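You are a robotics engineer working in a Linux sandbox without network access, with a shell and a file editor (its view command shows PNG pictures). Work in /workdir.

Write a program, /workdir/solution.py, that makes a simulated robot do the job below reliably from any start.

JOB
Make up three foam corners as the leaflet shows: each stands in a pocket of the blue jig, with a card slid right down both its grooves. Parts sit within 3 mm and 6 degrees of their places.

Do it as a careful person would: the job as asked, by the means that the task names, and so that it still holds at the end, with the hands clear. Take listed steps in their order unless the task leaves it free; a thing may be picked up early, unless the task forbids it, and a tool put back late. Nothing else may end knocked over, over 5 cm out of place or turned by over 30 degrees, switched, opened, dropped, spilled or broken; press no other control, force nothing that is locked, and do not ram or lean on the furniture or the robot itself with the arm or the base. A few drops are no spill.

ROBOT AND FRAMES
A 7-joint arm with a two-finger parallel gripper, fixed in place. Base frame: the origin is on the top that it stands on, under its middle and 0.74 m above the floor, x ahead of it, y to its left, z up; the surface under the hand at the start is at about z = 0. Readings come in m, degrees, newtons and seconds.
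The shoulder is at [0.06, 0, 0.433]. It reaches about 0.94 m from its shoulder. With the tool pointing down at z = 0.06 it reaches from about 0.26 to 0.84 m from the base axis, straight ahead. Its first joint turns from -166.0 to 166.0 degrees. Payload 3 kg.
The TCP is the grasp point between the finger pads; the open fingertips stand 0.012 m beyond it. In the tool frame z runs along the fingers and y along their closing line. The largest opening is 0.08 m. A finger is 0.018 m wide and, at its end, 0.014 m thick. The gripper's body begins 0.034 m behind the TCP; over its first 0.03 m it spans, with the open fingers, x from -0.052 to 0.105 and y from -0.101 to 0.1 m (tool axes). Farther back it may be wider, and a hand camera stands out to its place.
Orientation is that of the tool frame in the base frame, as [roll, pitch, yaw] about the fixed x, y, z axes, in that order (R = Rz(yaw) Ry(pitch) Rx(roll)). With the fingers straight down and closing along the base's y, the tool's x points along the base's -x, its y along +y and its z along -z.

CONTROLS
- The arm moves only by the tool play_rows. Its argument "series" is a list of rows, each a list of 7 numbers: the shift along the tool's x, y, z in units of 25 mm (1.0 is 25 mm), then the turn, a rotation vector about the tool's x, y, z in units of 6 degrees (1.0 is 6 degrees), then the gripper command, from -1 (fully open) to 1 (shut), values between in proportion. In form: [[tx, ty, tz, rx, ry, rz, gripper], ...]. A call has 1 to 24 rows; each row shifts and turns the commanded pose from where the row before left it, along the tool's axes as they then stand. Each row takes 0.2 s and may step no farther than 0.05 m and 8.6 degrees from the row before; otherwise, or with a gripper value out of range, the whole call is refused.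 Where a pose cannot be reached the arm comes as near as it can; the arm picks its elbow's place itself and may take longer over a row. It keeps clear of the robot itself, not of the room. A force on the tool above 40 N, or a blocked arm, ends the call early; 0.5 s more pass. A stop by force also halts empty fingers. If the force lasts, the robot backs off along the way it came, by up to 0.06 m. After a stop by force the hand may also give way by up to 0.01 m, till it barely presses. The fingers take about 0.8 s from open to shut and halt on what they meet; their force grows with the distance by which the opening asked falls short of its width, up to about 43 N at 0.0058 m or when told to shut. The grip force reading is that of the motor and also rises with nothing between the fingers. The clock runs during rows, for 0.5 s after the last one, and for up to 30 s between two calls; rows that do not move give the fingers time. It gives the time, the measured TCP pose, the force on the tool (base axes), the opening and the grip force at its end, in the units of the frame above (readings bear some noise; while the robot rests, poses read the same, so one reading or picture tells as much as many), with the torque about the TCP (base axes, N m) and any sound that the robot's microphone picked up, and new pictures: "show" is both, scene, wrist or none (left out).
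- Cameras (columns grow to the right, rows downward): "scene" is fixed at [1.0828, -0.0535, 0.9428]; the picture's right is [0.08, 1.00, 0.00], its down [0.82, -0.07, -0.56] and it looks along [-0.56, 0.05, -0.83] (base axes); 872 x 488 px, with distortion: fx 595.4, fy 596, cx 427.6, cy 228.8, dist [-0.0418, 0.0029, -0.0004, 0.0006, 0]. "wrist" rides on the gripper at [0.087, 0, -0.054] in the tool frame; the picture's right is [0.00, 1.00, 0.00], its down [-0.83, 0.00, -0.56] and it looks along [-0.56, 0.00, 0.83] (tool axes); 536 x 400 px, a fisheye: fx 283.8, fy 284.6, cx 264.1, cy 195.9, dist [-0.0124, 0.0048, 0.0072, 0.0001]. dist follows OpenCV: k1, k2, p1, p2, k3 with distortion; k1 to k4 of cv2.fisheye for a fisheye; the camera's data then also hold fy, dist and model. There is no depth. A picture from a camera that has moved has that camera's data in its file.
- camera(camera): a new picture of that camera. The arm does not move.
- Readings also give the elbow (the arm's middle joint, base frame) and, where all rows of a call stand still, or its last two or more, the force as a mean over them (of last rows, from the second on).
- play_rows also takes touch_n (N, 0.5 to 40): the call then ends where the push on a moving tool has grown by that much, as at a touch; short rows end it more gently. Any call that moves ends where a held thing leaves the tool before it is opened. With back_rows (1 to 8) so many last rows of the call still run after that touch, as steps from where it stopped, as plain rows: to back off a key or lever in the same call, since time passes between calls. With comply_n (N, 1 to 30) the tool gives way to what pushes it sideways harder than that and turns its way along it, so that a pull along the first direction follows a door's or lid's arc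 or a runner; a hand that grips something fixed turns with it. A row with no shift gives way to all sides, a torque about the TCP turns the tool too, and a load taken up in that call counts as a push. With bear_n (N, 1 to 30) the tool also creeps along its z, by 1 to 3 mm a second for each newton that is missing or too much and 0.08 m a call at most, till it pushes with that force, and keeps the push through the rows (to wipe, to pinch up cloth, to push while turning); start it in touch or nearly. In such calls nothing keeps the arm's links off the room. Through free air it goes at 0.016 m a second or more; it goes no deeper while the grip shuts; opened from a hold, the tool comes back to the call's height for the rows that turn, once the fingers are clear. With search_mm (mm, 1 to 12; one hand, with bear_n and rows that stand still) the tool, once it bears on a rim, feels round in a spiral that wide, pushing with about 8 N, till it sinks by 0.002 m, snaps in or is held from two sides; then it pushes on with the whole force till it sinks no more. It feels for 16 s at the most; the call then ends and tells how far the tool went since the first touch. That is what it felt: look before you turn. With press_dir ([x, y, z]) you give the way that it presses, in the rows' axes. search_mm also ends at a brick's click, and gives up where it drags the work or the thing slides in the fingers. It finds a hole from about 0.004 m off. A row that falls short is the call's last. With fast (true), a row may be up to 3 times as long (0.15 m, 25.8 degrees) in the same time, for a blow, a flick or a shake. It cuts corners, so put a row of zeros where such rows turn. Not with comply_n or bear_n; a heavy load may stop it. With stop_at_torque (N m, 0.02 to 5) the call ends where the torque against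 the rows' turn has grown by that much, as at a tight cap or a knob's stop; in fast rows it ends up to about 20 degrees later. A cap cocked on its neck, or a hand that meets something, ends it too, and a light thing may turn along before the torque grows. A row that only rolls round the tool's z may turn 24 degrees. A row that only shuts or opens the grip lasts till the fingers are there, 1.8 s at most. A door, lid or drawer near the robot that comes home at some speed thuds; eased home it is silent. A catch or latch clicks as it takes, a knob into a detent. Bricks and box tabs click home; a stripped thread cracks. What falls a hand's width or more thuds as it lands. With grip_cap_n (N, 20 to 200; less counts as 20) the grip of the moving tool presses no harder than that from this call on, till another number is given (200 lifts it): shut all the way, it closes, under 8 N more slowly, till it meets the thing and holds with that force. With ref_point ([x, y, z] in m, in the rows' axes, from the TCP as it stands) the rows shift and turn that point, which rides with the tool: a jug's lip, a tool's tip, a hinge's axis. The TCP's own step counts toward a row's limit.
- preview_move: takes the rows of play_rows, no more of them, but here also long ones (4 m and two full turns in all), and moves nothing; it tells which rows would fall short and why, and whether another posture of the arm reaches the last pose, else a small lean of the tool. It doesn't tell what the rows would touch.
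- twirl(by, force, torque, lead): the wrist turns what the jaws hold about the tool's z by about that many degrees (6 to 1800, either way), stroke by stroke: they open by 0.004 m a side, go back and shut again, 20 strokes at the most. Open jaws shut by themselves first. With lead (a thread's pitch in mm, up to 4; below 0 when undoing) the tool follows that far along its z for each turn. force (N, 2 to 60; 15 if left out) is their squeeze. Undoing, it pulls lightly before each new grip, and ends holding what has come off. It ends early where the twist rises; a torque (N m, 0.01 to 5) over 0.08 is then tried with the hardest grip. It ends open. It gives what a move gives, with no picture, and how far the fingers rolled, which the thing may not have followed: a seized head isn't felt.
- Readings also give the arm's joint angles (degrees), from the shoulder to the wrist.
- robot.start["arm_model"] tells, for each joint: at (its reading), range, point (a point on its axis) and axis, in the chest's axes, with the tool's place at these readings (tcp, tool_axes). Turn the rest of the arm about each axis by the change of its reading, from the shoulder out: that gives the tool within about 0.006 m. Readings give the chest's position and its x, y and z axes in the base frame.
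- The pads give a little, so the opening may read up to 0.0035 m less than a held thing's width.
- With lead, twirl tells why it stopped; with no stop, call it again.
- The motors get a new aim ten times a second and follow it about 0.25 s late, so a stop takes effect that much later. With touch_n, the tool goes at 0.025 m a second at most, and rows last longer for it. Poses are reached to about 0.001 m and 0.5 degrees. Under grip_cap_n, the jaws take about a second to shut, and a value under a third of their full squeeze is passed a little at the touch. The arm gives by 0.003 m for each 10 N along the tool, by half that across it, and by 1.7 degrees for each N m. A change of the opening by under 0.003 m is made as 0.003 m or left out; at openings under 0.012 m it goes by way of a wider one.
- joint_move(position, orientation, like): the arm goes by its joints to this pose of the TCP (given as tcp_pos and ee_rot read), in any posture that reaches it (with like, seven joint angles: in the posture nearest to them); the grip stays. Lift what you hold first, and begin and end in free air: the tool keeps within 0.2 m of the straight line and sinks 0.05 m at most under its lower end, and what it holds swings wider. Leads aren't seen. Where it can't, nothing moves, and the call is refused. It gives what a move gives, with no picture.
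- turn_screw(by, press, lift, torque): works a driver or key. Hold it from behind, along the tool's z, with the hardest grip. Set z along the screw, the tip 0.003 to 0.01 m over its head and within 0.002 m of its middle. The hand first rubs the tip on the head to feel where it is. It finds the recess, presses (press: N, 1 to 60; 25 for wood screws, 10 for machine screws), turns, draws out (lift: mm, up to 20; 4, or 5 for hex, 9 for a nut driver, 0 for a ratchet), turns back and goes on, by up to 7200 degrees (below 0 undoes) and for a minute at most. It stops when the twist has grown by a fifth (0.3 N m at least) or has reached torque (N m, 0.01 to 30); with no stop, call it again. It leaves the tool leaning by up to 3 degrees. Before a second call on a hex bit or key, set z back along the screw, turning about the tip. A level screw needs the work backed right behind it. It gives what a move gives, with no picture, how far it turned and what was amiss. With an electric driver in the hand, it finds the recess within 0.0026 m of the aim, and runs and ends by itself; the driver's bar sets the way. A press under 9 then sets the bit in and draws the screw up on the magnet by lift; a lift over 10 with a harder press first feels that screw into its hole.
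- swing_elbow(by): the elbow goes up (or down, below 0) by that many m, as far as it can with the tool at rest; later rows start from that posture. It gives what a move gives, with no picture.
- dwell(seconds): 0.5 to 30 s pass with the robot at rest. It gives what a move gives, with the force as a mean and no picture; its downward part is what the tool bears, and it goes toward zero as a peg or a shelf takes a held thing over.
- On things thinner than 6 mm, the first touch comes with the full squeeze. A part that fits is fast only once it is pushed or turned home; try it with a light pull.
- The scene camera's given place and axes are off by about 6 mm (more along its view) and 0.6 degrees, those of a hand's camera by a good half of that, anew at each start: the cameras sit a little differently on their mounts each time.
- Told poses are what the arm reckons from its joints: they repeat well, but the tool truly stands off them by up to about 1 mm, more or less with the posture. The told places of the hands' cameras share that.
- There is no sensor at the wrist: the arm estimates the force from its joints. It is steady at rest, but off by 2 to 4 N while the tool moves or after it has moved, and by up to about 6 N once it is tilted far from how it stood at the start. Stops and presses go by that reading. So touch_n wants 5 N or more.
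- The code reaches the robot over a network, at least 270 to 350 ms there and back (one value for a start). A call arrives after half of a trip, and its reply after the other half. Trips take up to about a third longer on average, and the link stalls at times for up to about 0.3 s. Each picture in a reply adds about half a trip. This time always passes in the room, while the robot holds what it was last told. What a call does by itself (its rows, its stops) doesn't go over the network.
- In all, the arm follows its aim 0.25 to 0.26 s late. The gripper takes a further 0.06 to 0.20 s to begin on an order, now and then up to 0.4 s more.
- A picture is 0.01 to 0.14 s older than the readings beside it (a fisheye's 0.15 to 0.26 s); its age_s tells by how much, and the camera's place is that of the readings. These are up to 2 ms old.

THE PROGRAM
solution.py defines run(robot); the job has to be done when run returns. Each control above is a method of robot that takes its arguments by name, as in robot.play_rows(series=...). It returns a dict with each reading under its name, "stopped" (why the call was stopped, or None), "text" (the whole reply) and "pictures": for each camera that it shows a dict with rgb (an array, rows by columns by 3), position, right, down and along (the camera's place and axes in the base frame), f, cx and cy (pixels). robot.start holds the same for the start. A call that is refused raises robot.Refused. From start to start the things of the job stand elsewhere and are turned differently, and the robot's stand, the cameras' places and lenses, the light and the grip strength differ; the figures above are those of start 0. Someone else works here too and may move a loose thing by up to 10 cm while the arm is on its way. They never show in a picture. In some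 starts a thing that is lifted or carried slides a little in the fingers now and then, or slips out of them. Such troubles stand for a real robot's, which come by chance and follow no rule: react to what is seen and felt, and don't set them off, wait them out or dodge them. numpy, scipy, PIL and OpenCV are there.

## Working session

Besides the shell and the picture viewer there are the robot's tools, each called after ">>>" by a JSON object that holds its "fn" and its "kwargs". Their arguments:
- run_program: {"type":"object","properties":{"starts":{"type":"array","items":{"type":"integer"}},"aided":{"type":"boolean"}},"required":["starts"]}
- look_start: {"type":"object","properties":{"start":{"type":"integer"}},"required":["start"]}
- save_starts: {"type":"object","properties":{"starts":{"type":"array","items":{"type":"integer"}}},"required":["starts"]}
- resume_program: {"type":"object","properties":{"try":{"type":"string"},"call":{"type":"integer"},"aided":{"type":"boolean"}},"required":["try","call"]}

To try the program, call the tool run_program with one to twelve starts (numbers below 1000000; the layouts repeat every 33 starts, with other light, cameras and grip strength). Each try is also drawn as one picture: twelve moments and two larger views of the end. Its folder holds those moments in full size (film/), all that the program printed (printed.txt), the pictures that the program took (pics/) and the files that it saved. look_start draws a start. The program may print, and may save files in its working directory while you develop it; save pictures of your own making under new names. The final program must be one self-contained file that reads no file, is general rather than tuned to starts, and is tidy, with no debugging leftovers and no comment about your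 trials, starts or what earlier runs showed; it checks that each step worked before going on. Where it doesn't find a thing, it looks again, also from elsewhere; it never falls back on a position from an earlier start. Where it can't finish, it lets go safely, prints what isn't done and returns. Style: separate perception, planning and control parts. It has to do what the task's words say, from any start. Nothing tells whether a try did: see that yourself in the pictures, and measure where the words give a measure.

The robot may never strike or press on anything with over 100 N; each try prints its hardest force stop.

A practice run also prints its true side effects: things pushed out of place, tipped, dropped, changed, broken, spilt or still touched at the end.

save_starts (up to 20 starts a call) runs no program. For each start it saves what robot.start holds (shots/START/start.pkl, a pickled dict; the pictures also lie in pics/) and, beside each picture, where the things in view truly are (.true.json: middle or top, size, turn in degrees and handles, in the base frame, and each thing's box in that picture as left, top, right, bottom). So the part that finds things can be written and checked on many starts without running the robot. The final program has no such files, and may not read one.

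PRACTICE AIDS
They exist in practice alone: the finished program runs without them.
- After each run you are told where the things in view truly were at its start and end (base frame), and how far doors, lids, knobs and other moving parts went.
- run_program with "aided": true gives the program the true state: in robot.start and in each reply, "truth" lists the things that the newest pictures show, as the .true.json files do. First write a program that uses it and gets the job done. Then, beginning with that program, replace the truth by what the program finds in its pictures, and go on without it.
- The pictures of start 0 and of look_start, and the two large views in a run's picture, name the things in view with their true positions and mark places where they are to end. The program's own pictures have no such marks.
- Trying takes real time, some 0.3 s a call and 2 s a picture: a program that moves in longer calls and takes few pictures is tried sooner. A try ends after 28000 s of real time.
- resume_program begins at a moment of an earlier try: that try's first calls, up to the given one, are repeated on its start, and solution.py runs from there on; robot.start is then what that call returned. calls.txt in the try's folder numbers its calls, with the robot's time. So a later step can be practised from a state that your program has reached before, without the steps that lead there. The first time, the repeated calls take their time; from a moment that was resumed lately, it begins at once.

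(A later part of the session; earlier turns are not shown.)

```bash
cd /workdir; cat src/e_control.py src/f_scout.py
```

```text
# ======================================================================================
# Control
# ======================================================================================

ROW_SHIFT, ROW_TURN, ROWS_A_CALL, FULL_OPENING = 25 * MM, 6.0, 24, 80 * MM
FOAM_SQUEEZE, CARD_SQUEEZE, TOUCH = 25, 200, 8  # newtons; 200 leaves the grip without a cap


class Arm:
    """Moves the tool through poses and keeps the newest readings."""

    def __init__(self, robot, reach, obstacles):
        self.robot, self.reach, self.obstacles = robot, reach, obstacles
        self._read(robot.start)
        self.aim, self.asked_opening = self.tool, self.opening

    def _read(self, reply):
        self.reply, self.opening = reply, reply["gripper_width"]
        self.tool = make_pose(reply["tcp_pos"], Rotation.from_euler("xyz", reply["ee_rot"], degrees=True).as_matrix())

    def _call(self, control, **arguments):
        try:
            return control(**arguments)
        except self.robot.Refused as refusal:
            raise Trouble(f"the robot refused a call ({refusal})") from None

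    def _rows(self, poses):
        grip = float(np.clip(1 - 2 * self.asked_opening / FULL_OPENING, -1, 1))
        return [[*(step[:3] / ROW_SHIFT).tolist(), *(step[3:] / ROW_TURN).tolist(), grip]
                for step in map(step_between, [self.aim] + poses, poses)]

    def _play(self, poses, **options):
        """Play rows through the poses; gives why that ended early, or None."""
        for first in range(0, len(poses), ROWS_A_CALL):
            part = poses[first:first + ROWS_A_CALL]
            self._read(self._call(self.robot.play_rows, series=self._rows(part), **options))
            distance, angle = apart(part[-1], self.tool)
            if self.reply["stopped"] or distance > 12 * MM or angle > 4 or "out of reach" in self.reply["text"]:
                self.aim = self.tool
                return self.reply["stopped"] or "the arm fell short"
            self.aim = part[-1] @ step_pose(0.3 * step_between(part[-1], self.tool))
        return None

    def move(self, *goals, stride=40 * MM):
        """Go through the poses on straight lines, with a short halt at each."""
        poses = []
        for start, goal in zip((self.aim,) + goals, goals):
            distance, angle = apart(start, goal)
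            if distance > 0.05 * MM or angle > 0.05:
                poses += poses[-1:] + self.reach.path(start, goal, stride)
        stop = self._play(poses)
        if stop:
            raise Trouble(stop)

    def travel(self, goal, height=TRAVEL_HEIGHT):
        """Up to a height that clears the things, across, and down to the goal."""
        above, over = plan_crossing(self.reach, self.aim, goal, height, self.obstacles)
        if self.reach.radius(self.aim) < INNER_RADIUS or self._wound():
            self.move(above)
            self.raise_elbow()
            if self._wound():
                self.straighten()
            above = self.aim
        self.move(above, over, goal)
        self.raise_elbow()

    def feel(self, goal, stride=4 * MM, touch=TOUCH):
        """Creep to a pose; gives how far short of it something stops the tool twice over."""
        short = np.inf
        while True:
            start = self.aim
            stop = self._play(self.reach.path(start, goal, stride), touch_n=touch)
            before, short = short, apart(self.tool, goal)[0]
            if not stop or short < 1.5 * MM or before - short < 2 * MM:
                return short
            self._play([shifted(self.aim, 3 * MM * unit(start[:3, 3] - goal[:3, 3]))])

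    def creep(self, way):
        """Go slowly through poses that lie close together, till something resists; gives whether nothing did."""
        return not self._play(way, touch_n=1.5 * TOUCH)

    def reaches(self, goal):
        """Whether the arm could travel to a pose."""
        over = self.reach.kept_out(at_height(goal, TRAVEL_HEIGHT))
        rows = self._rows(self.reach.path(self.aim, over, 0.2, 30) + [goal])
        return "would fall short" not in self._call(self.robot.preview_move, series=rows)["text"]

    def _wound(self):
        """Whether the upper arm or the forearm has rolled far round, as they do near the robot's body."""
        _, _, upper_arm, _, forearm = self.reply["joint angles"][:5]
        return abs(upper_arm) > 60 or abs(forearm) > 90

    def raise_elbow(self):
        """Swing the elbow back up where it has sunk to one side."""
        _, shoulder, upper_arm = self.reply["joint angles"][:3]
        if abs(upper_arm) > 20 and abs(shoulder) > 5:
            self._read(self._call(self.robot.swing_elbow, by=0.3))

    def straighten(self):
        """Go by the joints to the plain posture, high over the table."""
        pose = self.reach.upright_place(self.aim)
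        with contextlib.suppress(Trouble):
            self.move(pose)
        with contextlib.suppress(Trouble):
            self.raise_elbow()
        angles = Rotation.from_matrix(pose[:3, :3]).as_euler("xyz", degrees=True)
        with contextlib.suppress(self.robot.Refused):
            self._read(self.robot.joint_move(position=pose[:3, 3].tolist(), orientation=angles.tolist(),
                                             like=self.reach.plain_posture(pose).tolist()))
        self.aim = self.tool

    def open(self, width):
        if width != self.asked_opening:
            self.asked_opening = width
            self._play([self.aim] * 2)

    def pinch(self, force):
        self.asked_opening = 0.0
        self._play([self.aim] * 2, grip_cap_n=force)

    def picture(self, camera):
        self._play([self.aim], show=camera)
        return self.reply["pictures"][camera]


class Eyes:
    """Takes pictures, and learns how the hand's camera sits and how it tints them."""

    def __init__(self, arm, start):
        wrist, scene = start["pictures"]["wrist"], start["pictures"]["scene"]
        self.arm = arm
        self.mount, self.mount_error = inverse(arm.tool) @ camera_pose(wrist), None
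        self.wrist_casts, self.scene_cast = [colour_cast(wrist["rgb"])], colour_cast(scene["rgb"])

    def wrist(self):
        picture = self.arm.picture("wrist")
        self.wrist_casts.append(colour_cast(picture["rgb"]))
        tool = make_pose(self.arm.tool[:3, 3], camera_pose(picture)[:3, :3] @ self.mount[:3, :3].T)
        cast = np.median(self.wrist_casts, axis=0)
        return View(picture, cast, tool @ self.mount, self.mount_error, tool, self.arm.opening)

    def scene(self):
        picture = self.arm.picture("scene")
        return View(picture, self.scene_cast, camera_pose(picture), tool=self.arm.tool, opening=self.arm.opening)

    def calibrate(self, views, sightings):
        """Learn the mount's error from views of the jig from several sides; gives the jig's pose."""
        jig, self.mount_error = fit_mount(views, sightings)
        return jig


# ======================================================================================
# Tracking
# ======================================================================================

STRAY_VIEW_HEIGHT = {CARD: 0.21, FOAM: 0.27}
PLACE_TOLERANCE, TURN_TOLERANCE, HEIGHT_TOLERANCE = 2.0 * MM, 3.5, 2.5 * MM  # a little tighter than the job's


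class World:
    """What is known of where the things are."""

    def __init__(self):
        self.jig = self.stand = self.stand_home = self.edge = None
        self.obstacles = []  # things that only have to be kept clear of
        self.loose = []  # poses of the corners that stand ready
        self.vacated = []  # poses from which corners were taken
        self.seated = {}  # the pose of the corner in each filled pocket
        self.stocked = set(range(len(SLOTS)))  # slots that hold a card
        self.awkward = []  # slots, once for each time that a card couldn't be stood upright in them
        self.faced = set()  # pairs (pocket, groove) that hold a card
        self.cleared = set()  # pockets whose corners have been set aside for a while
        self.rested = []  # poses at which corners were put down, each with the grooves that hold a card
        self.strays = []  # fallen parts that have been found
        self.lost_at = {FOAM: [], CARD: []}  # where such parts were last known to be

    def things(self, *but):
        """The known things as (shape, pose), without those at the given poses."""
        things = [(JIG, self.jig), (STAND, self.stand)]
        for foam in self.standing():
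            things += [(FOAM, foam)] + [(CARD, foam @ GROOVES[groove]) for groove in self.lining(foam)]
        things += self.strays + self.obstacles
        things += [] if self.stand is None else cards_in(self.stand, self.stocked)
        return [(solid, pose) for solid, pose in things if pose is not None and all(pose is not b for b in but)]

    def about(self, foam):
        """The known things without a corner and the cards in its grooves."""
        return [(solid, pose) for solid, pose in self.things(foam)
                if solid is not CARD or all(apart(pose, foam @ groove)[0] > 0.02 for groove in GROOVES)]

    def apart_from_stand(self):
        """The known things without the stand and the cards."""
        return [thing for thing in self.things(self.stand) if thing[0] is not CARD]

    def jig_load(self):
        return [(FOAM, POCKETS[pocket]) for pocket in self.seated]

    def empty_slots(self):
        return set(range(len(SLOTS))) - self.stocked

    def astray(self, solid):
        """How many cards or corners are neither in the jig nor ready to be picked up."""
        if solid is CARD:
            return len(SLOTS) - len(self.stocked) - sum(len(self.lining(foam)) for foam in self.standing())
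        return len(POCKETS) - len(self.standing())

    def standing(self):
        return [*self.loose, *self.seated.values()]

    def lining(self, foam):
        """The grooves of a standing corner that hold a card."""
        return ([groove for pocket, groove in self.faced if self.seated[pocket] is foam]
                or next((grooves for pose, grooves in self.rested[::-1] if apart(pose, foam)[0] < 0.02), []))

    def lying(self, solid):
        return [pose for other, pose in self.strays if other is solid]

    def missing(self, solid):
        """Whether such a part is astray and hasn't been found."""
        return self.astray(solid) > len(self.lying(solid))

    def note(self, solid, pose):
        """Remember where a card or corner lies that is in neither the jig nor the stand."""
        if solid is FOAM and tilt_of(pose) < STANDING:
            self.loose.append(pose)
        else:
            self.strays.append((solid, pose))
            self.lost_at[solid].append(pose)

    def forget(self, pose):
        self.loose = [other for other in self.loose if other is not pose]
        self.strays = [stray for stray in self.strays if stray[1] is not pose]

    def lose(self, solid, pose, shift=0.0):
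        """Note that a card or corner isn't where it was taken to be, and has to be looked for round there."""
        self.forget(pose)
        self.lost_at[solid].append(shifted(pose, shift))

    def places_to_search(self, solid):
        """Places that lie well apart: where such a thing was lost, the latest first, and then the landmarks."""
        places = []
        for place in [*self.lost_at[solid][::-1], self.stand, *self.seated.values(), *self.landmarks()]:
            if all(np.linalg.norm((place - other)[:2, 3]) > 0.12 for other in places):
                places.append(place)
        return places

    def faced_at(self, pocket):
        return {pair for pair in self.faced if pair[0] == pocket}

    def seat(self, pocket):
        return self.jig @ POCKETS[pocket]

    def blocks(self, card, pockets):
        """Whether a card lies where a corner is to be lowered into one of these pockets."""
        ways_in = [(FOAM, shifted(self.seat(pocket), rise * UP)) for pocket in pockets if pocket not in self.seated
                   for rise in (0, 0.015, 0.03)]
        return gap([(CARD, card)], ways_in) < MM

    def unseat(self, pocket):
        """Note that a pocket is empty again; gives the pose of the corner that stood in it."""
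        self.faced -= self.faced_at(pocket)
        return self.seated.pop(pocket)

    def take_corner(self, foam):
        """Note that a corner has been taken from its place, in the jig or not; gives its grooves that hold a card."""
        lining = self.lining(foam)
        for pocket in [pocket for pocket, pose in self.seated.items() if pose is foam]:
            self.unseat(pocket)
            self.cleared.add(pocket)
        self.forget(foam)
        return lining

    def landmarks(self):
        return [pose for pose in (self.jig, self.stand, *self.loose, *self.vacated) if pose is not None]


class Scout:
    """Moves the hand's camera about to find the things, and notes them in the world."""

    def __init__(self, arm, reach, eyes, world):
        self.arm, self.reach, self.eyes, self.world = arm, reach, eyes, world

    def look_at(self, pose, swing=0, height=SEARCH_HEIGHT, slope=60):
        """A view of a place, along the line from the robot turned by the swing."""
        heading = self.reach.bearing(pose[:3, 3]) + swing
        tool = viewpoint(self.reach, self.eyes.mount, pose[:3, 3], heading, height, slope)
        if height < SEARCH_HEIGHT and gap(whole_hand(tool, self.arm.opening), self.world.obstacles) < 0:
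            return self.look_at(pose, swing, SEARCH_HEIGHT, slope)
        self.arm.travel(tool, height)
        return self.eyes.wrist()

    def overviews(self):
        """Views of the whole table from both cameras, with the arm at one place after another."""
        known = self.world.landmarks() or [self.arm.tool]
        middle = np.mean([self.reach.bearing(pose[:3, 3]) for pose in known])
        for bearing, radius in ((0, 0.6), (35, 0.45), (-35, 0.65), (0, 0.8)):
            place = make_pose(self.reach.shoulder * [1, 1, 0] + turn(UP, middle + bearing)[:, 0] * radius)
            yield self.look_at(place, height=0.42)
            yield self.eyes.scene()

    def seek(self, find, hints, name):
        """Look at each hint, then at whatever the views from elsewhere suggest, till the thing shows clearly."""
        suggested = (pose for view in self.overviews() for pose, merit in find(view, WORKSPACE)[:2] if merit > POSSIBLE)
        tried = []
        for hint in itertools.chain(hints, suggested):
            looks = sum(apart(hint, other)[0] < 0.05 for other in tried)
            if looks < 3 and self.reach.radius(hint) < 1.0:
                tried.append(hint)
                view = self.look_at(hint, (0, 70, -70)[looks])
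                clear = [pose for pose, merit in find(view, around(hint, 0.25))
                         if merit > (LIKELY if looks == 2 else SURE)]
                if clear:
                    return clear, view
        raise Trouble(f"{name} is nowhere to be seen")

    def survey(self):
        """Find the jig, learn from it how the hand's camera sits, and find the stand and the corners."""
        first = self.eyes.scene()
        self.arm.move(at_height(self.arm.aim, max(self.arm.aim[2, 3], SEARCH_HEIGHT)))
        (rough, *_), view = self.seek(self.jigs, [pose for pose, _ in self.jigs(first, WORKSPACE)[:1]], "the jig")
        self.mark_leaflet(itertools.chain([first, view], self.overviews()), rough)
        views, sightings = [], []
        for swing, height in ((-60, 0.26), (20, 0.19), (100, 0.26), (170, 0.19), (-20, 0.26), (60, 0.19)):
            if len(views) < 4:
                axes = turn(UP, self.reach.bearing(rough[:3, 3]) + swing) @ HAND_DOWN
                self.arm.travel(self.reach.kept_out(make_pose([*rough[:2, 3], height], axes)))
                view = self.eyes.wrist()
                for jig, merit in self.jigs(view, around(rough, 0.25))[:1]:
                    if merit > SURE and all(apart(jig, other)[0] < 0.025 for other in sightings[-1:]):
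                        views, sightings = views + [view], sightings + [jig]
                    elif merit > SURE:
                        views, sightings, rough = [view], [jig], jig
        if len(views) < 3:
            raise Trouble("the jig doesn't show from enough sides")
        self.world.jig = self.eyes.calibrate(views, sightings)
        self.world.loose = [pose for pose, merit in self.corners(first, WORKSPACE) if merit > SURE][:len(POCKETS)]
        view = self.find_stand([pose for pose, merit in self.stands(first, WORKSPACE)[:1] if merit > POSSIBLE])
        self.world.stand_home = self.world.stand
        away = away_from_robot(self.reach, self.world.stand)
        self.find_edge(view, make_pose(self.world.stand[:3, 3], np.c_[np.cross(away, UP), away, UP]))

    def mark_leaflet(self, views, jig):
        """Note the leaflet as an obstacle, from the first view that shows it."""
        for view in views:
            leaflet, merit = find_leaflet(view, jig)
            if merit > SURE:
                self.world.obstacles[:] = [(LEAFLET_BERTH, leaflet)]
                return

    def find_edge(self, view, start):
        """Find the table's edge along the y of a pose on the table."""
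        for swing in (0, 60, -60, None):
            edge = table_edge(view, start, self.world.things())
            if edge is not None:
                self.world.edge = edge
                return
            if swing is not None:
                view = self.look_at(start @ make_pose((0, 0.15, 0)), swing)
        raise Trouble("the table's edge doesn't show")

    def jigs(self, view, area):
        return find_things(view, JIGS, area, tries=6 if area is WORKSPACE else 2, load=self.world.jig_load())

    def stands(self, view, area):
        cards = cards_in(np.eye(4), self.world.stocked)
        return find_things(view, STANDS, area, self.world.apart_from_stand(), load=cards)

    def corners(self, view, area):
        return find_things(view, FOAMS, area, self.world.things(*self.world.loose), 16 if area is WORKSPACE else 10)

    def find_stand(self, hints):
        """Find the stand, turned so that its slots keep their numbers; gives the view that shows it."""
        found, view = self.seek(self.stands, hints, "the card stand")
        before, stand = self.world.stand, levelled(found[0])
        if before is not None and apart(before, stand)[1] > 90:
            stand = stand @ level_pose(0, 0, 0, 180)
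        self.world.stand = stand
        return view

    def find_jig(self):
        """Find the jig anew, and let the corners in it follow."""
        world = self.world
        jig = levelled(self.seek(self.jigs, [world.jig], "the jig")[0][0])
        world.seated = {pocket: jig @ inverse(world.jig) @ foam for pocket, foam in world.seated.items()}
        world.jig = jig

    def standing_corners(self):
        """Find loose corners that stand upright; gives those just seen, the fullest and then the nearest first."""
        world = self.world
        try:
            found, _ = self.seek(self.corners, sorted(world.loose, key=self.reach.radius), "a loose corner")
        except Trouble:
            for foam in world.loose:
                world.lose(FOAM, foam)
            return []
        unseen = [pose for pose in world.loose if all(apart(pose, other)[0] > 0.12 for other in found)]
        world.loose = (found + unseen)[:len(POCKETS) - len(world.seated)]
        return sorted(found[:len(world.loose)], key=lambda foam: self.reach.radius(foam) - len(world.lining(foam)))

    def find_corners(self):
        """Find loose corners one after another: one that was lost, those that stand, then any that lie elsewhere."""
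        world = self.world
        for place in world.lost_at[FOAM][-1:]:
            if world.astray(FOAM) and (foam := self.find_astray(FOAM, place)) is not None:
                yield foam
        if world.loose or world.missing(FOAM):
            yield from self.standing_corners()
        for place in world.places_to_search(FOAM):
            likely = world.missing(FOAM) or any(apart(place, foam)[0] < 0.12 for foam in world.lying(FOAM))
            if likely and (foam := self.find_astray(FOAM, place)) is not None:
                yield foam

    def review(self, views, place):
        """Check the stand and the loose parts near a place where something fell; forget parts that aren't there."""
        world = self.world
        if apart(place, world.stand)[0] < 0.2:
            sightings = (self.confirm(view, STAND, world.stand, doubts(4, 0.5, 0.1, 3)) for view in views)
            if (stand := next((pose for pose in sightings if pose is not None), None)) is None:
                self.find_stand([world.stand])
            else:
                world.stand = stand
        for solid, pose in [(FOAM, foam) for foam in world.loose] + world.strays:
            if apart(place, pose)[0] < 0.2:
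                world.forget(pose)
                seen, merit, _ = fit_stray(views, solid, pose, world.things())
                if merit > LIKELY:
                    world.note(solid, seen)

    def find_astray(self, solid, place):
        """Look round a place, from more and more sides, for a stray card or corner; None if none shows."""
        world, views, expected = self.world, [], transform(place, solid.middle)
        place = level_pose(*expected[:2], 0.02)
        nearness = 0.03 if world.missing(solid) else 0.25
        known = [(np.linalg.norm((transform(pose, solid.middle) - place[:3, 3])[:2]), pose)
                 for pose in world.lying(solid)]
        for distance, pose in sorted(known, key=lambda pair: pair[0])[:1]:
            if distance < nearness:
                world.forget(pose)
        for swing in (0, 80, -80, 160, -130, 40):
            views.append(self.look_at(place, swing, STRAY_VIEW_HEIGHT[solid]))
            if len(views) == 3:
                self.review(views, place)
            if len(views) >= 3:
                pose, merit = find_stray(views, solid, around(place, 0.2), world.things(), expected)
                if merit > (CERTAIN if solid is FOAM else SURE):
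                    break
                if merit > POSSIBLE:
                    place = level_pose(*transform(pose, solid.middle)[:2], 0.02)
        if merit < LIKELY:
            return None
        world.note(solid, pose)
        world.edge = world.edge.extended(views, pose, world.things())
        return pose

    def check_slot(self, slot):
        """Look at the card in a slot; it is a stray if it shows there, but off the slot's middle."""
        world, place = self.world, self.world.stand @ SLOTS[slot]
        world.stocked.remove(slot)
        card = self.find_astray(CARD, place)
        if card is None or stands_at(card, place) or apart(footing(card), place)[0] > 0.04:
            world.stocked.add(slot)
            world.forget(card)

    def confirm(self, view, solid, pose, doubt, held=(), least=LIKELY):
        """The pose of a known thing as a view shows it; None if it isn't there."""
        others, guess = [*self.world.things(pose), *held], pose if solid is FOAM else levelled(pose)
        stages = [(doubt, slide_ranges(2 * doubt[0] / MM, 4)), (doubt * [3, 3, 1, 1, 1, 3], slide_ranges(24, 11, 2.2))]
        pose, merit = locate_by_stages(view, solid, guess, stages, CLEAR, others)
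        return pose if merit > least else None

    def inspect(self, pocket):
        """Look into a seated corner; gives its offset from its place and how far each card in it stands proud."""
        world = self.world
        foam = world.seated[pocket]
        facing = yaw_of(foam) + 135 - self.reach.bearing(foam[:3, 3])
        for aside in (0, 25, -25):
            view = self.look_at(shifted(foam, 0.05 * UP), facing + aside, TRAVEL_HEIGHT, 50)
            jig = self.confirm(view, JIG, world.jig, doubts(3, 1, 0.2, 1), least=POSSIBLE)
            if jig is None:
                self.find_jig()
                raise Trouble("the jig wasn't where it had been")
            world.jig, seat = jig, jig @ POCKETS[pocket]
            foam = world.seated[pocket] = seat @ levelled(inverse(seat) @ foam)
            seen = self.confirm(view, FOAM, foam, doubts(3, 0.2, 0.1, 3))
            if seen is None:
                continue
            offset = step_between(seat, seen)
            prouds = {groove: card_stands_proud(view, seen, groove) if groove_shows(view, seen, groove)
                      else 0.0 if (pocket, groove) in world.faced else None for groove in range(len(GROOVES))}
            faced = {(pocket, groove) for groove, proud in prouds.items()
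                     if proud is not None and (abs(proud) < HEIGHT_TOLERANCE or (pocket, groove) in world.faced)}
            if np.abs(offset[:2]).max() < 7 * MM and (faced == world.faced_at(pocket) or aside < 0):
                world.seated[pocket], world.faced = seen, world.faced - world.faced_at(pocket) | faced
                return offset, {groove: prouds[groove] for _, groove in faced}
        world.lose(FOAM, world.unseat(pocket))
        raise Trouble("the corner doesn't stand in its pocket")
```

```bash
cd /workdir; sed -n 1,330p src/g_job.py
```

```text
# ======================================================================================
# The job
# ======================================================================================

SETBACKS, STEPS, STRAY_MOVES, CLEARINGS = 6, 40, 20, 6  # how many of each are borne before the robot gives up
OVER_NEIGHBOURS, OVER_FENCES = 112 * MM, 24 * MM  # heights of a held corner over its place
LOW_CARRY, HIGH_CARRY = 58 * MM, 148 * MM  # heights over the table of a corner carried round or over the others
CARD_HOVER, CARD_LIFT, CARD_RELEASE = 0.115, 0.178, 0.129  # heights of the tool
FIRM_CARD, ONE_CARD = 1.05 * MM, 2.5 * MM  # between these openings the pads have one card well in hand
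LEAST_OPENING = {FOAM: 10 * MM, CARD: 0.05 * MM, STAND: 6 * MM}


class Job:
    """The steps of the job. Each checks its outcome and raises Trouble where that isn't right."""

    def __init__(self, robot):
        self.reach, self.world = Reach(robot.start), World()
        self.arm = Arm(robot, self.reach, self.world.obstacles)
        self.eyes = Eyes(self.arm, robot.start)
        self.scout = Scout(self.arm, self.reach, self.eyes, self.world)
        self.held = self.in_hand = self.as_pinched = None
        self.lining = []  # the grooves of a held corner that hold a card
        self.clearings = 0  # how often a corner has been set aside

    def insist(self, step, *arguments):
        """Repeat a step till it has nothing left to do, backing off after setbacks; gives whether it got so far.

        A picture or a plan with nothing in it to fit counts as a setback too.
        """
        setbacks = 0
        for _ in range(STEPS):
            try:
                if not step(*arguments):
                    return True
            except (Trouble, ValueError) as trouble:
                print(f"Setback: {trouble}.")
                self.withdraw()
                setbacks += 1
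                if setbacks == SETBACKS or isinstance(trouble, DeadEnd):
                    break
        return False

    def withdraw(self):
        """Rise to a safe height, noting what the fingers have lost before or lose on the way."""
        self.note_loss()
        try:
            if self.arm.aim[2, 3] < TRAVEL_HEIGHT:
                self.arm.move(shifted(self.arm.aim, 0.04 * UP), stride=10 * MM)
            self.arm.travel(self.reach.kept_out(at_height(self.arm.aim, max(self.arm.aim[2, 3], CARRY_HEIGHT))))
        except Trouble:
            self.arm.straighten()
        self.note_loss()

    # ---- Holding

    def holds(self):
        return self.held is not None and self.arm.opening > LEAST_OPENING[self.held]

    def check_hold(self):
        if not self.holds():
            raise Trouble("the fingers hold nothing")

    def note_loss(self):
        if not self.holds():
            if self.held in (FOAM, CARD):
                self.world.lose(self.held, self.arm.tool @ self.in_hand)
            self.held = None

    def take(self, solid, in_hand):
        """Pinch a thing, which then lies at that pose in the tool's frame."""
        self.arm.pinch(CARD_SQUEEZE if solid is CARD else FOAM_SQUEEZE)
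        self.held, self.in_hand, self.as_pinched = solid, in_hand, in_hand

    def look_with_load(self):
        """A view from the hand, and the held thing as it shows there."""
        view = self.eyes.wrist()
        self.check_hold()
        if self.held is FOAM:
            pose = fit_held_corner(view, view.tool @ self.in_hand)
        else:
            pose = fit_held_card(view, view.tool @ self.as_pinched)
        if pose is not None:
            self.in_hand = inverse(view.tool) @ pose
        return view, [(self.held, view.tool @ self.in_hand)]

    def tool_for(self, pose, height=0.0):
        """The pose of the tool that puts the held thing at a height above a pose."""
        return shifted(pose, height * UP) @ inverse(self.in_hand)

    def release(self):
        self.arm.open({FOAM: FOAM_OPENING, CARD: 10 * MM, STAND: RAIL_OPENING}[self.held])
        self.held = None
        self.arm.move(backed_off(self.arm.aim, 0.045), stride=20 * MM)

    def empty_hand(self):
        """Put a held part where it can be taken anew."""
        if self.held is FOAM:
            self.rest_corner()
        elif self.held is CARD:
            self.return_card()

    def let_go(self):
        """Lower a held part onto the roomiest of the places that corners were taken from, and open the fingers."""
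        if self.held is None:
            return
        place = max(self.world.vacated, key=lambda pose: gap([(FOAM, pose)], self.world.things()), default=self.arm.aim)
        self.arm.travel(self.reach.within(make_pose([*place[:2, 3], CARRY_HEIGHT], self.arm.aim[:3, :3])))
        self.arm.feel(shifted(self.arm.aim, -lowest(self.held, self.arm.aim @ self.in_hand) * UP))
        self.release()

    # ---- Pushing

    def back_up(self, start):
        """Lift the fingers off what they have pushed; gives how far they have come over the table."""
        self.arm.move(self.reach.within(shifted(self.arm.aim, 0.02 * UP)), stride=10 * MM)
        return (self.arm.aim - start)[:3, 3] * [1, 1, 0]

    def nudge(self, way, opening):
        """Let the fingers down to a way's start, or onto what they touch just above it, and push along the way."""
        hover = at_height(way[0], CARD_HOVER)
        self.arm.open(opening)
        self.arm.travel(shifted(hover, max(0.29 - self.reach.wrist_radius(hover), 0) * self.reach.outward(hover)))
        if self.arm.feel(shifted(way[0], 3 * SKIM * UP)) < SKIM and self.arm.feel(way[0], 1.5 * MM) < 2 * SKIM:
            self.arm.creep([at_height(pose, self.arm.aim[2, 3]) for pose in way[1:]])
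        return self.back_up(way[0])

    # ---- Corners

    def grip_corner(self, foam, grasp):
        """Pinch a corner's wall; gives where the corner stood."""
        self.arm.open(FOAM_OPENING)
        self.arm.travel(backed_off(foam @ grasp.tool, 0.05))
        seen = self.scout.confirm(self.eyes.wrist(), FOAM, foam, doubts(4, 2, 2, 3))
        if seen is None:
            self.world.lose(FOAM, foam)
            raise Trouble("the corner isn't where it was")
        self.arm.move(backed_off(seen @ grasp.tool, 0.035))
        if self.arm.feel(seen @ grasp.tool) > 3 * MM:
            raise Trouble("the fingers didn't get down to the corner")
        self.take(FOAM, grasp.held)
        return seen

    def choose_grasp(self, foam, seat):
        """A grasp of a corner's top or, if it isn't level, of a wall's end; None if none fits."""
        if tilt_of(foam) < TUMBLED and (grasp := plan_grasp(self.reach, foam, seat, self.world.about(foam))):
            return grasp
        return self.first_fitting(END_GRASPS, foam) if tilt_of(foam) > LEVEL else None

    def first_fitting(self, grasps, foam):
        return next((grasp for grasp in grasps if grasp_fits(self.reach, grasp, foam, self.world.things(foam))
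                     and self.arm.reaches(foam @ grasp.tool)), None)

    def lift_corner(self, foam, grasp):
        """Grip a corner and lift it to the height for carrying; further where it has slid in the fingers."""
        self.world.vacated.append(self.grip_corner(foam, grasp))
        self.lining = self.world.take_corner(foam)
        rise = max(LOW_CARRY - lowest(FOAM, self.arm.aim @ self.in_hand), 0.02)
        while rise > 4 * MM:
            self.arm.move(self.reach.within(shifted(self.arm.aim, rise * UP)), stride=10 * MM)
            self.look_with_load()
            rise = LOW_CARRY - lowest(FOAM, self.arm.aim @ self.in_hand)

    def tug_corner(self, foam, nip):
        """Draw a corner that stands too far off nearer, by the tip of a wall."""
        self.grip_corner(foam, nip)
        start, nearer = self.arm.aim, plan_tug(self.reach, foam, nip, self.world.things(foam))
        self.world.lose(FOAM, foam)
        self.arm.move(shifted(start, 0.012 * UP), shifted(start, nearer + 0.012 * UP), stride=6 * MM)
        self.arm.feel(shifted(start, nearer + 4 * MM * UP), 2 * MM)
        self.release()

    def tip_corner(self, way):
        """Slip the shut fingers under the ridge of a corner that lies like a roof, and tip it onto its floor."""
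        self.arm.open(0.0)
        self.arm.travel(way[0])
        if self.arm.feel(way[1]) > 3 * MM:
            raise Trouble("the fingers met something on the way under the corner")
        self.arm.move(*way[2:], stride=6 * MM)
        self.arm.move(backed_off(self.arm.aim, 0.05), stride=20 * MM)

    def steer_corner(self, foam, way):
        """Turn and push a corner that lies like a roof, with the fingers astride its ridge."""
        self.arm.open(SADDLE_OPENING)
        self.arm.travel(shifted(way[0], 0.015 * UP))
        for pose in way:
            if self.arm.feel(pose) > 5 * MM:
                break
        self.arm.open(FULL_OPENING)
        self.world.lose(FOAM, foam, self.back_up(way[0]))

    def pick_corner(self, seat):
        """Lift the first loose corner that can be gripped, or bring one to where or how it can be."""
        for foam in self.scout.find_corners():
            roof, surroundings = lies_like_a_roof(foam), (self.world.edge, self.world.things(foam))
            if grasp := self.choose_grasp(foam, seat):
                self.lift_corner(foam, grasp)
            elif tilt_of(foam) < TUMBLED and (nip := self.first_fitting(NIPS, foam)):
                self.tug_corner(foam, nip)
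            elif roof and (way := plan_tipping(self.reach, foam, *surroundings)) and self.arm.reaches(way[1]):
                self.tip_corner(way)
            elif roof and (way := plan_saddle(self.reach, foam, *surroundings)):
                self.steer_corner(foam, way)
            else:
                continue
            return
        raise DeadEnd("no loose corner can be gripped")

    def carry_corner(self, place):
        """Take the held corner to above a place, low over the table as far as there is a way; gives how high above."""
        world, arm = self.world, self.arm
        height = LOW_CARRY - lowest(FOAM, place)
        goal, tumbled = self.tool_for(place, height), max(tilt_of(arm.aim @ self.in_hand), tilt_of(place)) > TUMBLED
        if world.astray(FOAM) == 1 + len(world.lying(FOAM)) and arm.aim[2, 3] < TRAVEL_HEIGHT and not tumbled:
            route = plan_low_route(self.reach, arm.aim, goal, self.in_hand, world.things())
            arm.move(*route, stride=25 * MM)
            if route[-1] is goal:
                arm.raise_elbow()
                return height
            self.look_with_load()
        hang = arm.aim[2, 3] - lowest(FOAM, arm.aim @ self.in_hand)
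        arm.travel(self.tool_for(place, OVER_NEIGHBOURS), max(hang + HIGH_CARRY, SWING_HEIGHT * tumbled))
        return OVER_NEIGHBOURS

    def resting_place(self, foam, in_hand):
        """A free place within reach for a corner that is held so; None if there is none."""
        world = self.world
        places = resting_places(self.reach, foam, in_hand, [world.jig, *world.vacated], world.edge, world.about(foam),
                                world.lying(CARD))
        return next((pose for pose in itertools.islice(places, 40) if self.arm.reaches(pose @ inverse(in_hand))), None)

    def rest_corner(self):
        """Put the held corner down on a free place."""
        world = self.world
        if (place := self.resting_place(self.arm.aim @ self.in_hand, self.in_hand)) is None:
            raise Trouble("there is no free place to put the corner on")
        for height in (self.carry_corner(place), 0.02):
            self.arm.move(self.tool_for(place, height))
            self.look_with_load()
        self.arm.feel(self.tool_for(place, -7 * MM), 2 * MM)
        world.note(FOAM, self.arm.tool @ self.in_hand)
        world.rested.append((self.arm.tool @ self.in_hand, self.lining))
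        self.release()

    def seat_corner(self, pocket):
        """Bring the held corner down into a pocket, looking at both on the way, and let it go there."""
        world = self.world

        def line_up(height, doubt):
            self.arm.move(self.tool_for(world.seat(pocket), height))
            view, load = self.look_with_load()
            if not can_seat(self.reach, self.tool_for(world.seat(pocket)), world.things()):
                raise Trouble("the corner has swung in the fingers")
            jig = self.scout.confirm(view, JIG, world.jig, doubts(doubt, 1, 0.2, 1), load, POSSIBLE)
            world.jig = world.jig if jig is None else jig
            return jig is not None

        if not any(line_up(height, 3) for height in (self.carry_corner(world.seat(pocket)), OVER_NEIGHBOURS)):
            self.rest_corner()
            self.scout.find_jig()
            raise Trouble("the jig wasn't where it had been")
        line_up(OVER_FENCES, 1)
        self.arm.move(self.tool_for(world.seat(pocket), OVER_FENCES - 2 * MM))
        self.arm.feel(self.tool_for(world.seat(pocket), -0.5 * MM))
        foam = self.look_with_load()[1][0][1]
        if (foam - world.seat(pocket))[2, 3] > 4 * MM:
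            if world.missing(CARD) and not self.lining:
                self.rest_corner()
                self.scout.find_astray(CARD, world.seat(pocket))
            raise Trouble("the corner doesn't go down into its pocket")
        world.seated[pocket] = foam
        world.faced |= {(pocket, groove) for groove in self.lining}
        world.cleared.discard(pocket)
        self.release()

    def fetch_corner(self, pocket):
        """Do the next thing that brings a corner to an empty pocket."""
        world, seat = self.world, self.world.seat(pocket)
        if cards := [card for card in world.lying(CARD) if world.blocks(card, [pocket])]:
            self.empty_hand()
            if not self.retrieve_card(cards[0]) and any(world.blocks(card, [pocket]) for card in world.lying(CARD)):
                raise DeadEnd("a card lies in the pocket")
        elif self.held is not FOAM:
            self.empty_hand()
            self.pick_corner(seat)
        elif can_seat(self.reach, self.tool_for(seat), world.things()):
            self.seat_corner(pocket)
        else:
            self.rest_corner()

    def centre_corner(self, pocket):
        """Slide a corner to the middle of its pocket by one of its walls, whose card the pinch takes along."""
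        world = self.world
        foam, seat = world.seated[pocket], world.seat(pocket)
        grasp = plan_grasp(self.reach, foam, seat, world.about(foam))
        if grasp is None or grasp.skew:
            raise Trouble("the corner can't be gripped in its pocket")
        self.grip_corner(foam, grasp)
        inward = -GROOVES[grasp.wall][:3, 1] * MM * ((pocket, grasp.wall) in world.faced)
        self.arm.feel(self.tool_for(seat @ make_pose(inward)))
        world.seated[pocket] = seat
        self.release()

    def set_corner_aside(self, card):
        """Lift the seated corner nearest to a stray card out of the hand's way; gives whether there was one."""
        world, place = self.world, footing(card)
        for pocket, foam in sorted(world.seated.items(), key=lambda pair: apart(pair[1], place)[0]):
            if self.clearings < CLEARINGS and apart(foam, place)[0] < ELBOW_ROOM:
                grasp = plan_grasp(self.reach, foam, world.seat(pocket), world.about(foam))
                if grasp is not None and not grasp.skew and self.resting_place(foam, grasp.held) is not None:
                    self.clearings += 1
                    self.lift_corner(foam, grasp)
                    self.rest_corner()
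                    return True
        return False

    # ---- The stand

    def confirm_stand(self, view, load=()):
        """Check the stand's place in a view; where it isn't there, find it anew."""
        stand = self.scout.confirm(view, STAND, self.world.stand, doubts(3, 0.5, 0.1, 2), load, 0.63)
        if stand is None:
            self.scout.find_stand([self.world.stand])
            raise Trouble("the card stand wasn't where it had been")
        self.world.stand = stand

    def slide_stand(self, goal):
        """Move the stand to a pose by what the fingers hold of it."""
        held = inverse(self.arm.tool) @ self.world.stand
```

```bash
cd /workdir; sed -n 330,640p src/g_job.py
```

```text
        held = inverse(self.arm.tool) @ self.world.stand
        try:
            self.arm.move(goal @ inverse(self.world.stand) @ self.arm.aim, stride=8 * MM)
        finally:
            self.world.stand = levelled(self.arm.tool @ held)

    def move_stand(self, goals):
        """Slide the empty stand by a slot's rails to the first goal with room for the hand; gives whether any had."""
        world = self.world
        for goal in goals:
            tool = plan_rail_grasp(self.reach, world.stand, goal, world.apart_from_stand(), world.strays)
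            if tool is not None:
                break
        else:
            return False
        self.arm.open(RAIL_OPENING)
        self.arm.travel(backed_off(tool, 0.03))
        if self.arm.feel(tool) > 3 * MM:
            raise Trouble("the fingers met something on the way to the card stand")
        self.take(STAND, np.eye(4))
        try:
            if not self.holds():
                raise Trouble("the fingers missed the card stand's rails")
            self.slide_stand(goal)
        finally:
            self.release()
        return True

    def make_room(self, card):
        """Slide the empty stand aside, with a stray card on it or away from one; gives whether it did."""
        world, before = self.world, self.world.stand
        if world.stocked or apart(before, world.stand_home)[0] > 0.2 or apart(before, footing(card))[0] > 0.3:
            return False
        if not self.move_stand(roomier_places(self.reach, before, world.jig, world.edge, world.apart_from_stand())):
            return False
        world.lose(CARD, card, (world.stand - before)[:3, 3] / 2)
        return True

    def put_stand_back(self):
        """Slide the empty stand back to its place; gives whether it was out of place."""
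        world = self.world
        if world.stocked:
            return False
        self.confirm_stand(self.scout.look_at(world.stand, height=TRAVEL_HEIGHT))
        distance, angle = apart(levelled(world.stand), world.stand_home)
        if distance < 0.012 and angle < 8:
            return False
        way_back = step_between(levelled(world.stand), plan_stand_return(self.reach, world.stand, world.stand_home))
        if not self.move_stand(world.stand @ step_pose(part * way_back) for part in (1, 0.75, 0.5)):
            raise Trouble("the hand has no room to slide the card stand back")
        return True

    # ---- Cards

    def pick_card(self):
        """Take the next card from the stand, first drawing the stand out by it if the one after needs room."""
        world = self.world
        if not world.stocked:
            raise DeadEnd("no card is left in the stand")
        slots = plan_card_order(self.reach, world.stand, world.stocked, world.jig, world.strays)
        corners = [thing for thing in world.things() if thing[0] is FOAM]
        self.arm.open(CARD_OPENING)
        tool = plan_card_grasp(self.reach, world.stand @ SLOTS[slots[0]], corners)[0]
        self.arm.travel(self.reach.kept_out(at_height(tool, TRAVEL_HEIGHT)))
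        self.confirm_stand(self.eyes.wrist())
        tool, in_hand = plan_card_grasp(self.reach, world.stand @ SLOTS[slots[0]], corners)
        self.arm.move(backed_off(tool, 0.035))
        if self.arm.feel(tool) > 3 * MM:
            raise Trouble("the fingers met something on the way to the card")
        self.take(CARD, in_hand)
        if self.arm.opening > ONE_CARD:
            self.release()
            raise Trouble("the fingers closed on more than one card")
        if not self.holds():
            world.stocked.remove(slots[0])
            raise Trouble("the fingers found no card in the slot")
        shift = plan_stand_shift(self.reach, world.stand, slots[:2], world.edge, world.apart_from_stand(),
                                 world.lying(CARD))
        if shift.any():
            self.slide_stand(shifted(world.stand, shift))
        self.draw_card(slots[0])

    def check_card(self):
        """The pads close further on a card that has slid towards their tips."""
        if self.arm.opening < FIRM_CARD:
            raise Trouble("the card has slid in the fingers")

    def draw_card(self, slot):
        """Lift the pinched card out of its slot; one that slides in the fingers at once is set back into it."""
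        world, pinched_at = self.world, self.arm.aim
        world.stocked.remove(slot)
        self.arm.move(shifted(pinched_at, 0.025 * UP), stride=10 * MM)
        if self.holds() and self.arm.opening < FIRM_CARD and self.arm.feel(pinched_at) < RAIL_HEIGHT + 2 * MM:
            world.stocked.add(slot)
            self.release()
            raise Trouble("the card has slid in the fingers")
        self.check_card()
        room = np.clip(world.edge.inside(self.arm.aim) - 0.1, 0, 0.025)
        clear = shifted(self.arm.aim, room * away_from_robot(self.reach, world.stand))
        self.arm.move(clear, at_height(clear, CARD_LIFT if world.stocked else CARD_HOVER), stride=25 * MM)
        self.check_card()

    def scoop_card(self, card, way, opening, in_hand):
        """Raise a stray card's free edge with one pad, pinch it by its faces and lift it; gives whether that worked."""
        self.arm.open(opening)
        self.arm.travel(way[0])
        self.world.lose(CARD, card)
        if self.arm.feel(way[1]) < 3 * MM and self.arm.creep(way[2:]):
            self.take(CARD, in_hand)
        self.arm.move(backed_off(self.arm.aim, 0.025), stride=10 * MM)
        self.arm.move(self.reach.within(self.reach.kept_out(at_height(self.arm.aim, CARD_LIFT))), stride=25 * MM)
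        self.note_loss()
        return self.holds()

    def free_slot(self, in_hand, *but):
        """An empty slot for a card that is held so, and the card's pose in the stand's frame; None if there is none."""
        world = self.world
        slots = plan_card_order(self.reach, world.stand, world.empty_slots(), world.jig, world.strays)
        slots.sort(key=world.awkward.count)
        return plan_slot(self.reach, world.stand, slots, in_hand, world.edge, world.things(*but))

    def try_scoop(self, card, futile, steep=False):
        """Scoop a stray card up, in no way that has proved futile, and stand it in a slot; gives whether it tried."""
        world = self.world
        for way, opening, in_hand in plan_scoops(self.reach, card, futile, world.edge, world.things(card), steep):
            if self.free_slot(in_hand, card) and self.arm.reaches(way[1]):
                futile.append(way)
                if self.scoop_card(card, way, opening, in_hand):
                    self.return_card(sure=opening == FLAT_OPENING)
                return True
        return False

    def try_nudge(self, card, futile, most):
        """Push a stray card on, in no direction that has proved futile; gives whether there was a way to."""
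        world = self.world
        if nudge := plan_nudge(self.reach, card, futile, world.edge, world.things(card), most):
            futile.append(nudge[0])
            world.lose(CARD, card, self.nudge(*nudge))
        return nudge is not None

    def retrieve_card(self, place):
        """Bring a card that has gone astray near a place back to the stand; gives whether that worked.

        One that is hard to get at is left till the stand is empty and can be slid aside, unless it blocks a pocket.
        """
        world, futile, missed, before, stock = self.world, [], [], np.eye(4), len(self.world.stocked)
        for _ in range(STRAY_MOVES):
            if (card := self.scout.find_astray(CARD, place)) is None:
                return False
            if CARD.distance(transform(inverse(world.stand @ before) @ card, CARD_OUTLINE)).max() > 8 * MM:
                futile, before = [], inverse(world.stand) @ card
            urgent = not world.stocked or world.blocks(card, range(len(POCKETS)))
            if slots := [slot for slot in world.empty_slots() if stands_at(card, world.stand @ SLOTS[slot])]:
                world.stocked.add(slots[0])
                world.forget(card)
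            elif not (self.try_scoop(card, missed) or self.try_nudge(card, futile, EASY)
                      or self.try_scoop(card, missed, steep=True) or self.make_room(card)
                      or (urgent and (self.try_nudge(card, futile, GAMBLE) or self.set_corner_aside(card)
                                      or self.try_nudge(card, futile, np.inf)))):
                return False
            if len(world.stocked) > stock:
                return True
            place = world.lost_at[CARD][-1]
        return False

    def restock(self):
        """Retrieve a card from where one was lost; once the stand is empty, look for it everywhere else too."""
        world = self.world
        for place in world.places_to_search(CARD)[:1 if world.stocked else None]:
            if self.retrieve_card(place):
                return

    def return_card(self, sure=True):
        """Stand the held card in an empty slot, and look at it there unless it was sure where it lay between the pads.

        A touch on the slot's rail first tells how far the card juts out. A card stood on its side is still a stray.
        """
        world = self.world
        if not (free := self.free_slot(self.as_pinched)):
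            raise DeadEnd("the card can't be stood in any slot")
        slot, place = free

        def tool_for(height, aside=0.0):
            return self.tool_for(world.stand @ place @ make_pose((0, aside, 0)), height)

        self.in_hand = self.as_pinched
        self.arm.travel(tool_for(0.11), CARRY_HEIGHT)
        self.check_hold()
        self.confirm_stand(self.eyes.wrist(), [(CARD, self.arm.tool @ self.in_hand)])
        self.arm.move(tool_for(RAIL_HEIGHT + 0.022, 5 * MM))
        self.arm.feel(tool_for(RAIL_HEIGHT - 0.015, 5 * MM), 2 * MM)
        jut = (self.arm.tool - tool_for(RAIL_HEIGHT, 5 * MM))[2, 3]
        self.in_hand = self.as_pinched = self.as_pinched @ make_pose(-jut * place[2, :3])
        self.arm.move(tool_for(RAIL_HEIGHT + 5 * MM, 5 * MM))
        for aside in (0, 0.7, -0.7, 1.4, -1.4, 2.1, -2.1):
            self.arm.move(tool_for(RAIL_HEIGHT + 5 * MM, aside * MM))
            if self.arm.feel(tool_for(2 * MM, aside * MM), 2 * MM) < 8 * MM:
                break
        else:
            world.awkward.append(slot)
            raise Trouble("the card doesn't go into its slot")
        self.check_hold()
        if tilt_of(place) < LEVEL:
            world.stocked.add(slot)
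        else:
            world.awkward.append(slot)
            world.lose(CARD, world.stand @ place)
        self.release()
        if slot in world.stocked and not sure:
            self.scout.check_slot(slot)

    def face_wall(self, pocket, groove):
        """Fetch a card and slide it down a groove, lined up by eye; where it catches, try a little to either side."""
        world = self.world
        self.pick_card()
        way = max((GROOVES[groove], GROOVES[groove] @ HALF_TURN),
                  key=lambda pose: self.reach.roll_spare(self.tool_for(world.seated[pocket] @ pose)))

        def tool_for(height, off_wall=0.0, along=0.0):
            offset = make_pose(GROOVES[groove][:3, :3] @ [along, -off_wall, 0])
            return self.tool_for(world.seated[pocket] @ offset @ way, height)

        def line_up(height):
            self.arm.move(tool_for(height, 2 * MM))
            view, load = self.look_with_load()
            self.check_card()
            foam = self.scout.confirm(view, FOAM, world.seated[pocket], doubts(3, 1, 0.4, 2), load)
            if foam is None:
                raise Trouble("the corner wasn't where it had been")
            world.seated[pocket] = foam

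        self.arm.travel(tool_for(0.108, 2 * MM), CARRY_HEIGHT)
        line_up(0.108)
        for along in (0, 2 * MM, -2 * MM):
            line_up(0.089)
            self.arm.move(tool_for(0.086, 2 * MM, along))
            if self.arm.feel(tool_for(0.077, 2 * MM, along), 2 * MM) < 3 * MM:
                self.arm.move(tool_for(0.077, 0, along))
                if (self.arm.feel(tool_for(0.065, 0, along), 1.5 * MM) < 3 * MM
                        and self.arm.feel(at_height(tool_for(0.0, 0, along), CARD_RELEASE), 5 * MM) < 3 * MM):
                    world.faced.add((pocket, groove))
                    self.release()
                    return
            self.arm.move(tool_for(0.086, 0, along), stride=10 * MM)
        raise Trouble("the card doesn't go into its groove")

    def press_card(self, pocket, groove, proud):
        """Push a card that stands proud right down with the shut fingertips."""
        card = self.world.seated[pocket] @ GROOVES[groove]
        tool = plan_card_grasp(self.reach, card, [])[0]
        top = card[2, 3] + CARD_HEIGHT + FINGERTIP
        self.arm.open(0.0)
        self.arm.travel(at_height(tool, top + proud + 0.01))
        if self.arm.feel(at_height(tool, top), 2 * MM, 15) > 2 * HEIGHT_TOLERANCE:
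            self.world.faced.remove((pocket, groove))
            self.world.lose(CARD, card)
            raise Trouble("the card is stuck in its groove")
        self.arm.move(backed_off(self.arm.aim, 0.03))

    # ---- The whole

    def advance(self, pocket):
        """Do the next thing that a pocket needs; gives whether it needed anything."""
        world = self.world
        if unfilled := (world.cleared | {pocket}) - set(world.seated):
            self.fetch_corner(min(unfilled))
            return True
        self.empty_hand()
        offset, prouds = self.scout.inspect(pocket)
        highest = max(prouds, key=prouds.get, default=None)
        empty = [groove for groove in range(len(GROOVES)) if groove not in prouds]
        if np.linalg.norm(offset[:2]) > PLACE_TOLERANCE or abs(offset[5]) > TURN_TOLERANCE:
            self.centre_corner(pocket)
        elif prouds and prouds[highest] > HEIGHT_TOLERANCE:
            self.press_card(pocket, highest, prouds[highest])
        elif empty:
            if world.astray(CARD):
                self.restock()
            if not world.cleared:
                self.face_wall(pocket, empty[0])
        else:
            return False
        return True

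    def work(self):
        """Make up the corners one after another and tidy up, then go over it all again; gives what isn't done."""
        if not self.insist(self.scout.survey):
            return ["the jig and the card stand weren't both found, so no corner is made up"]
        for _ in range(2):
            undone = [f"the corner in pocket {pocket + 1} isn't made up"
                      for pocket in range(len(POCKETS)) if not self.insist(self.advance, pocket)]
            if not (self.insist(self.empty_hand) or self.insist(self.let_go)):
                undone.append("the hand still holds a part")
            elif not self.insist(self.put_stand_back):
                undone.append("the card stand isn't back in its place")
        return undone


def run(robot):
    job = Job(robot)
    undone = job.work()
    job.withdraw()
    print("Not done: " + "; ".join(undone) + "." if undone else "Done: three corners are made up.")
```

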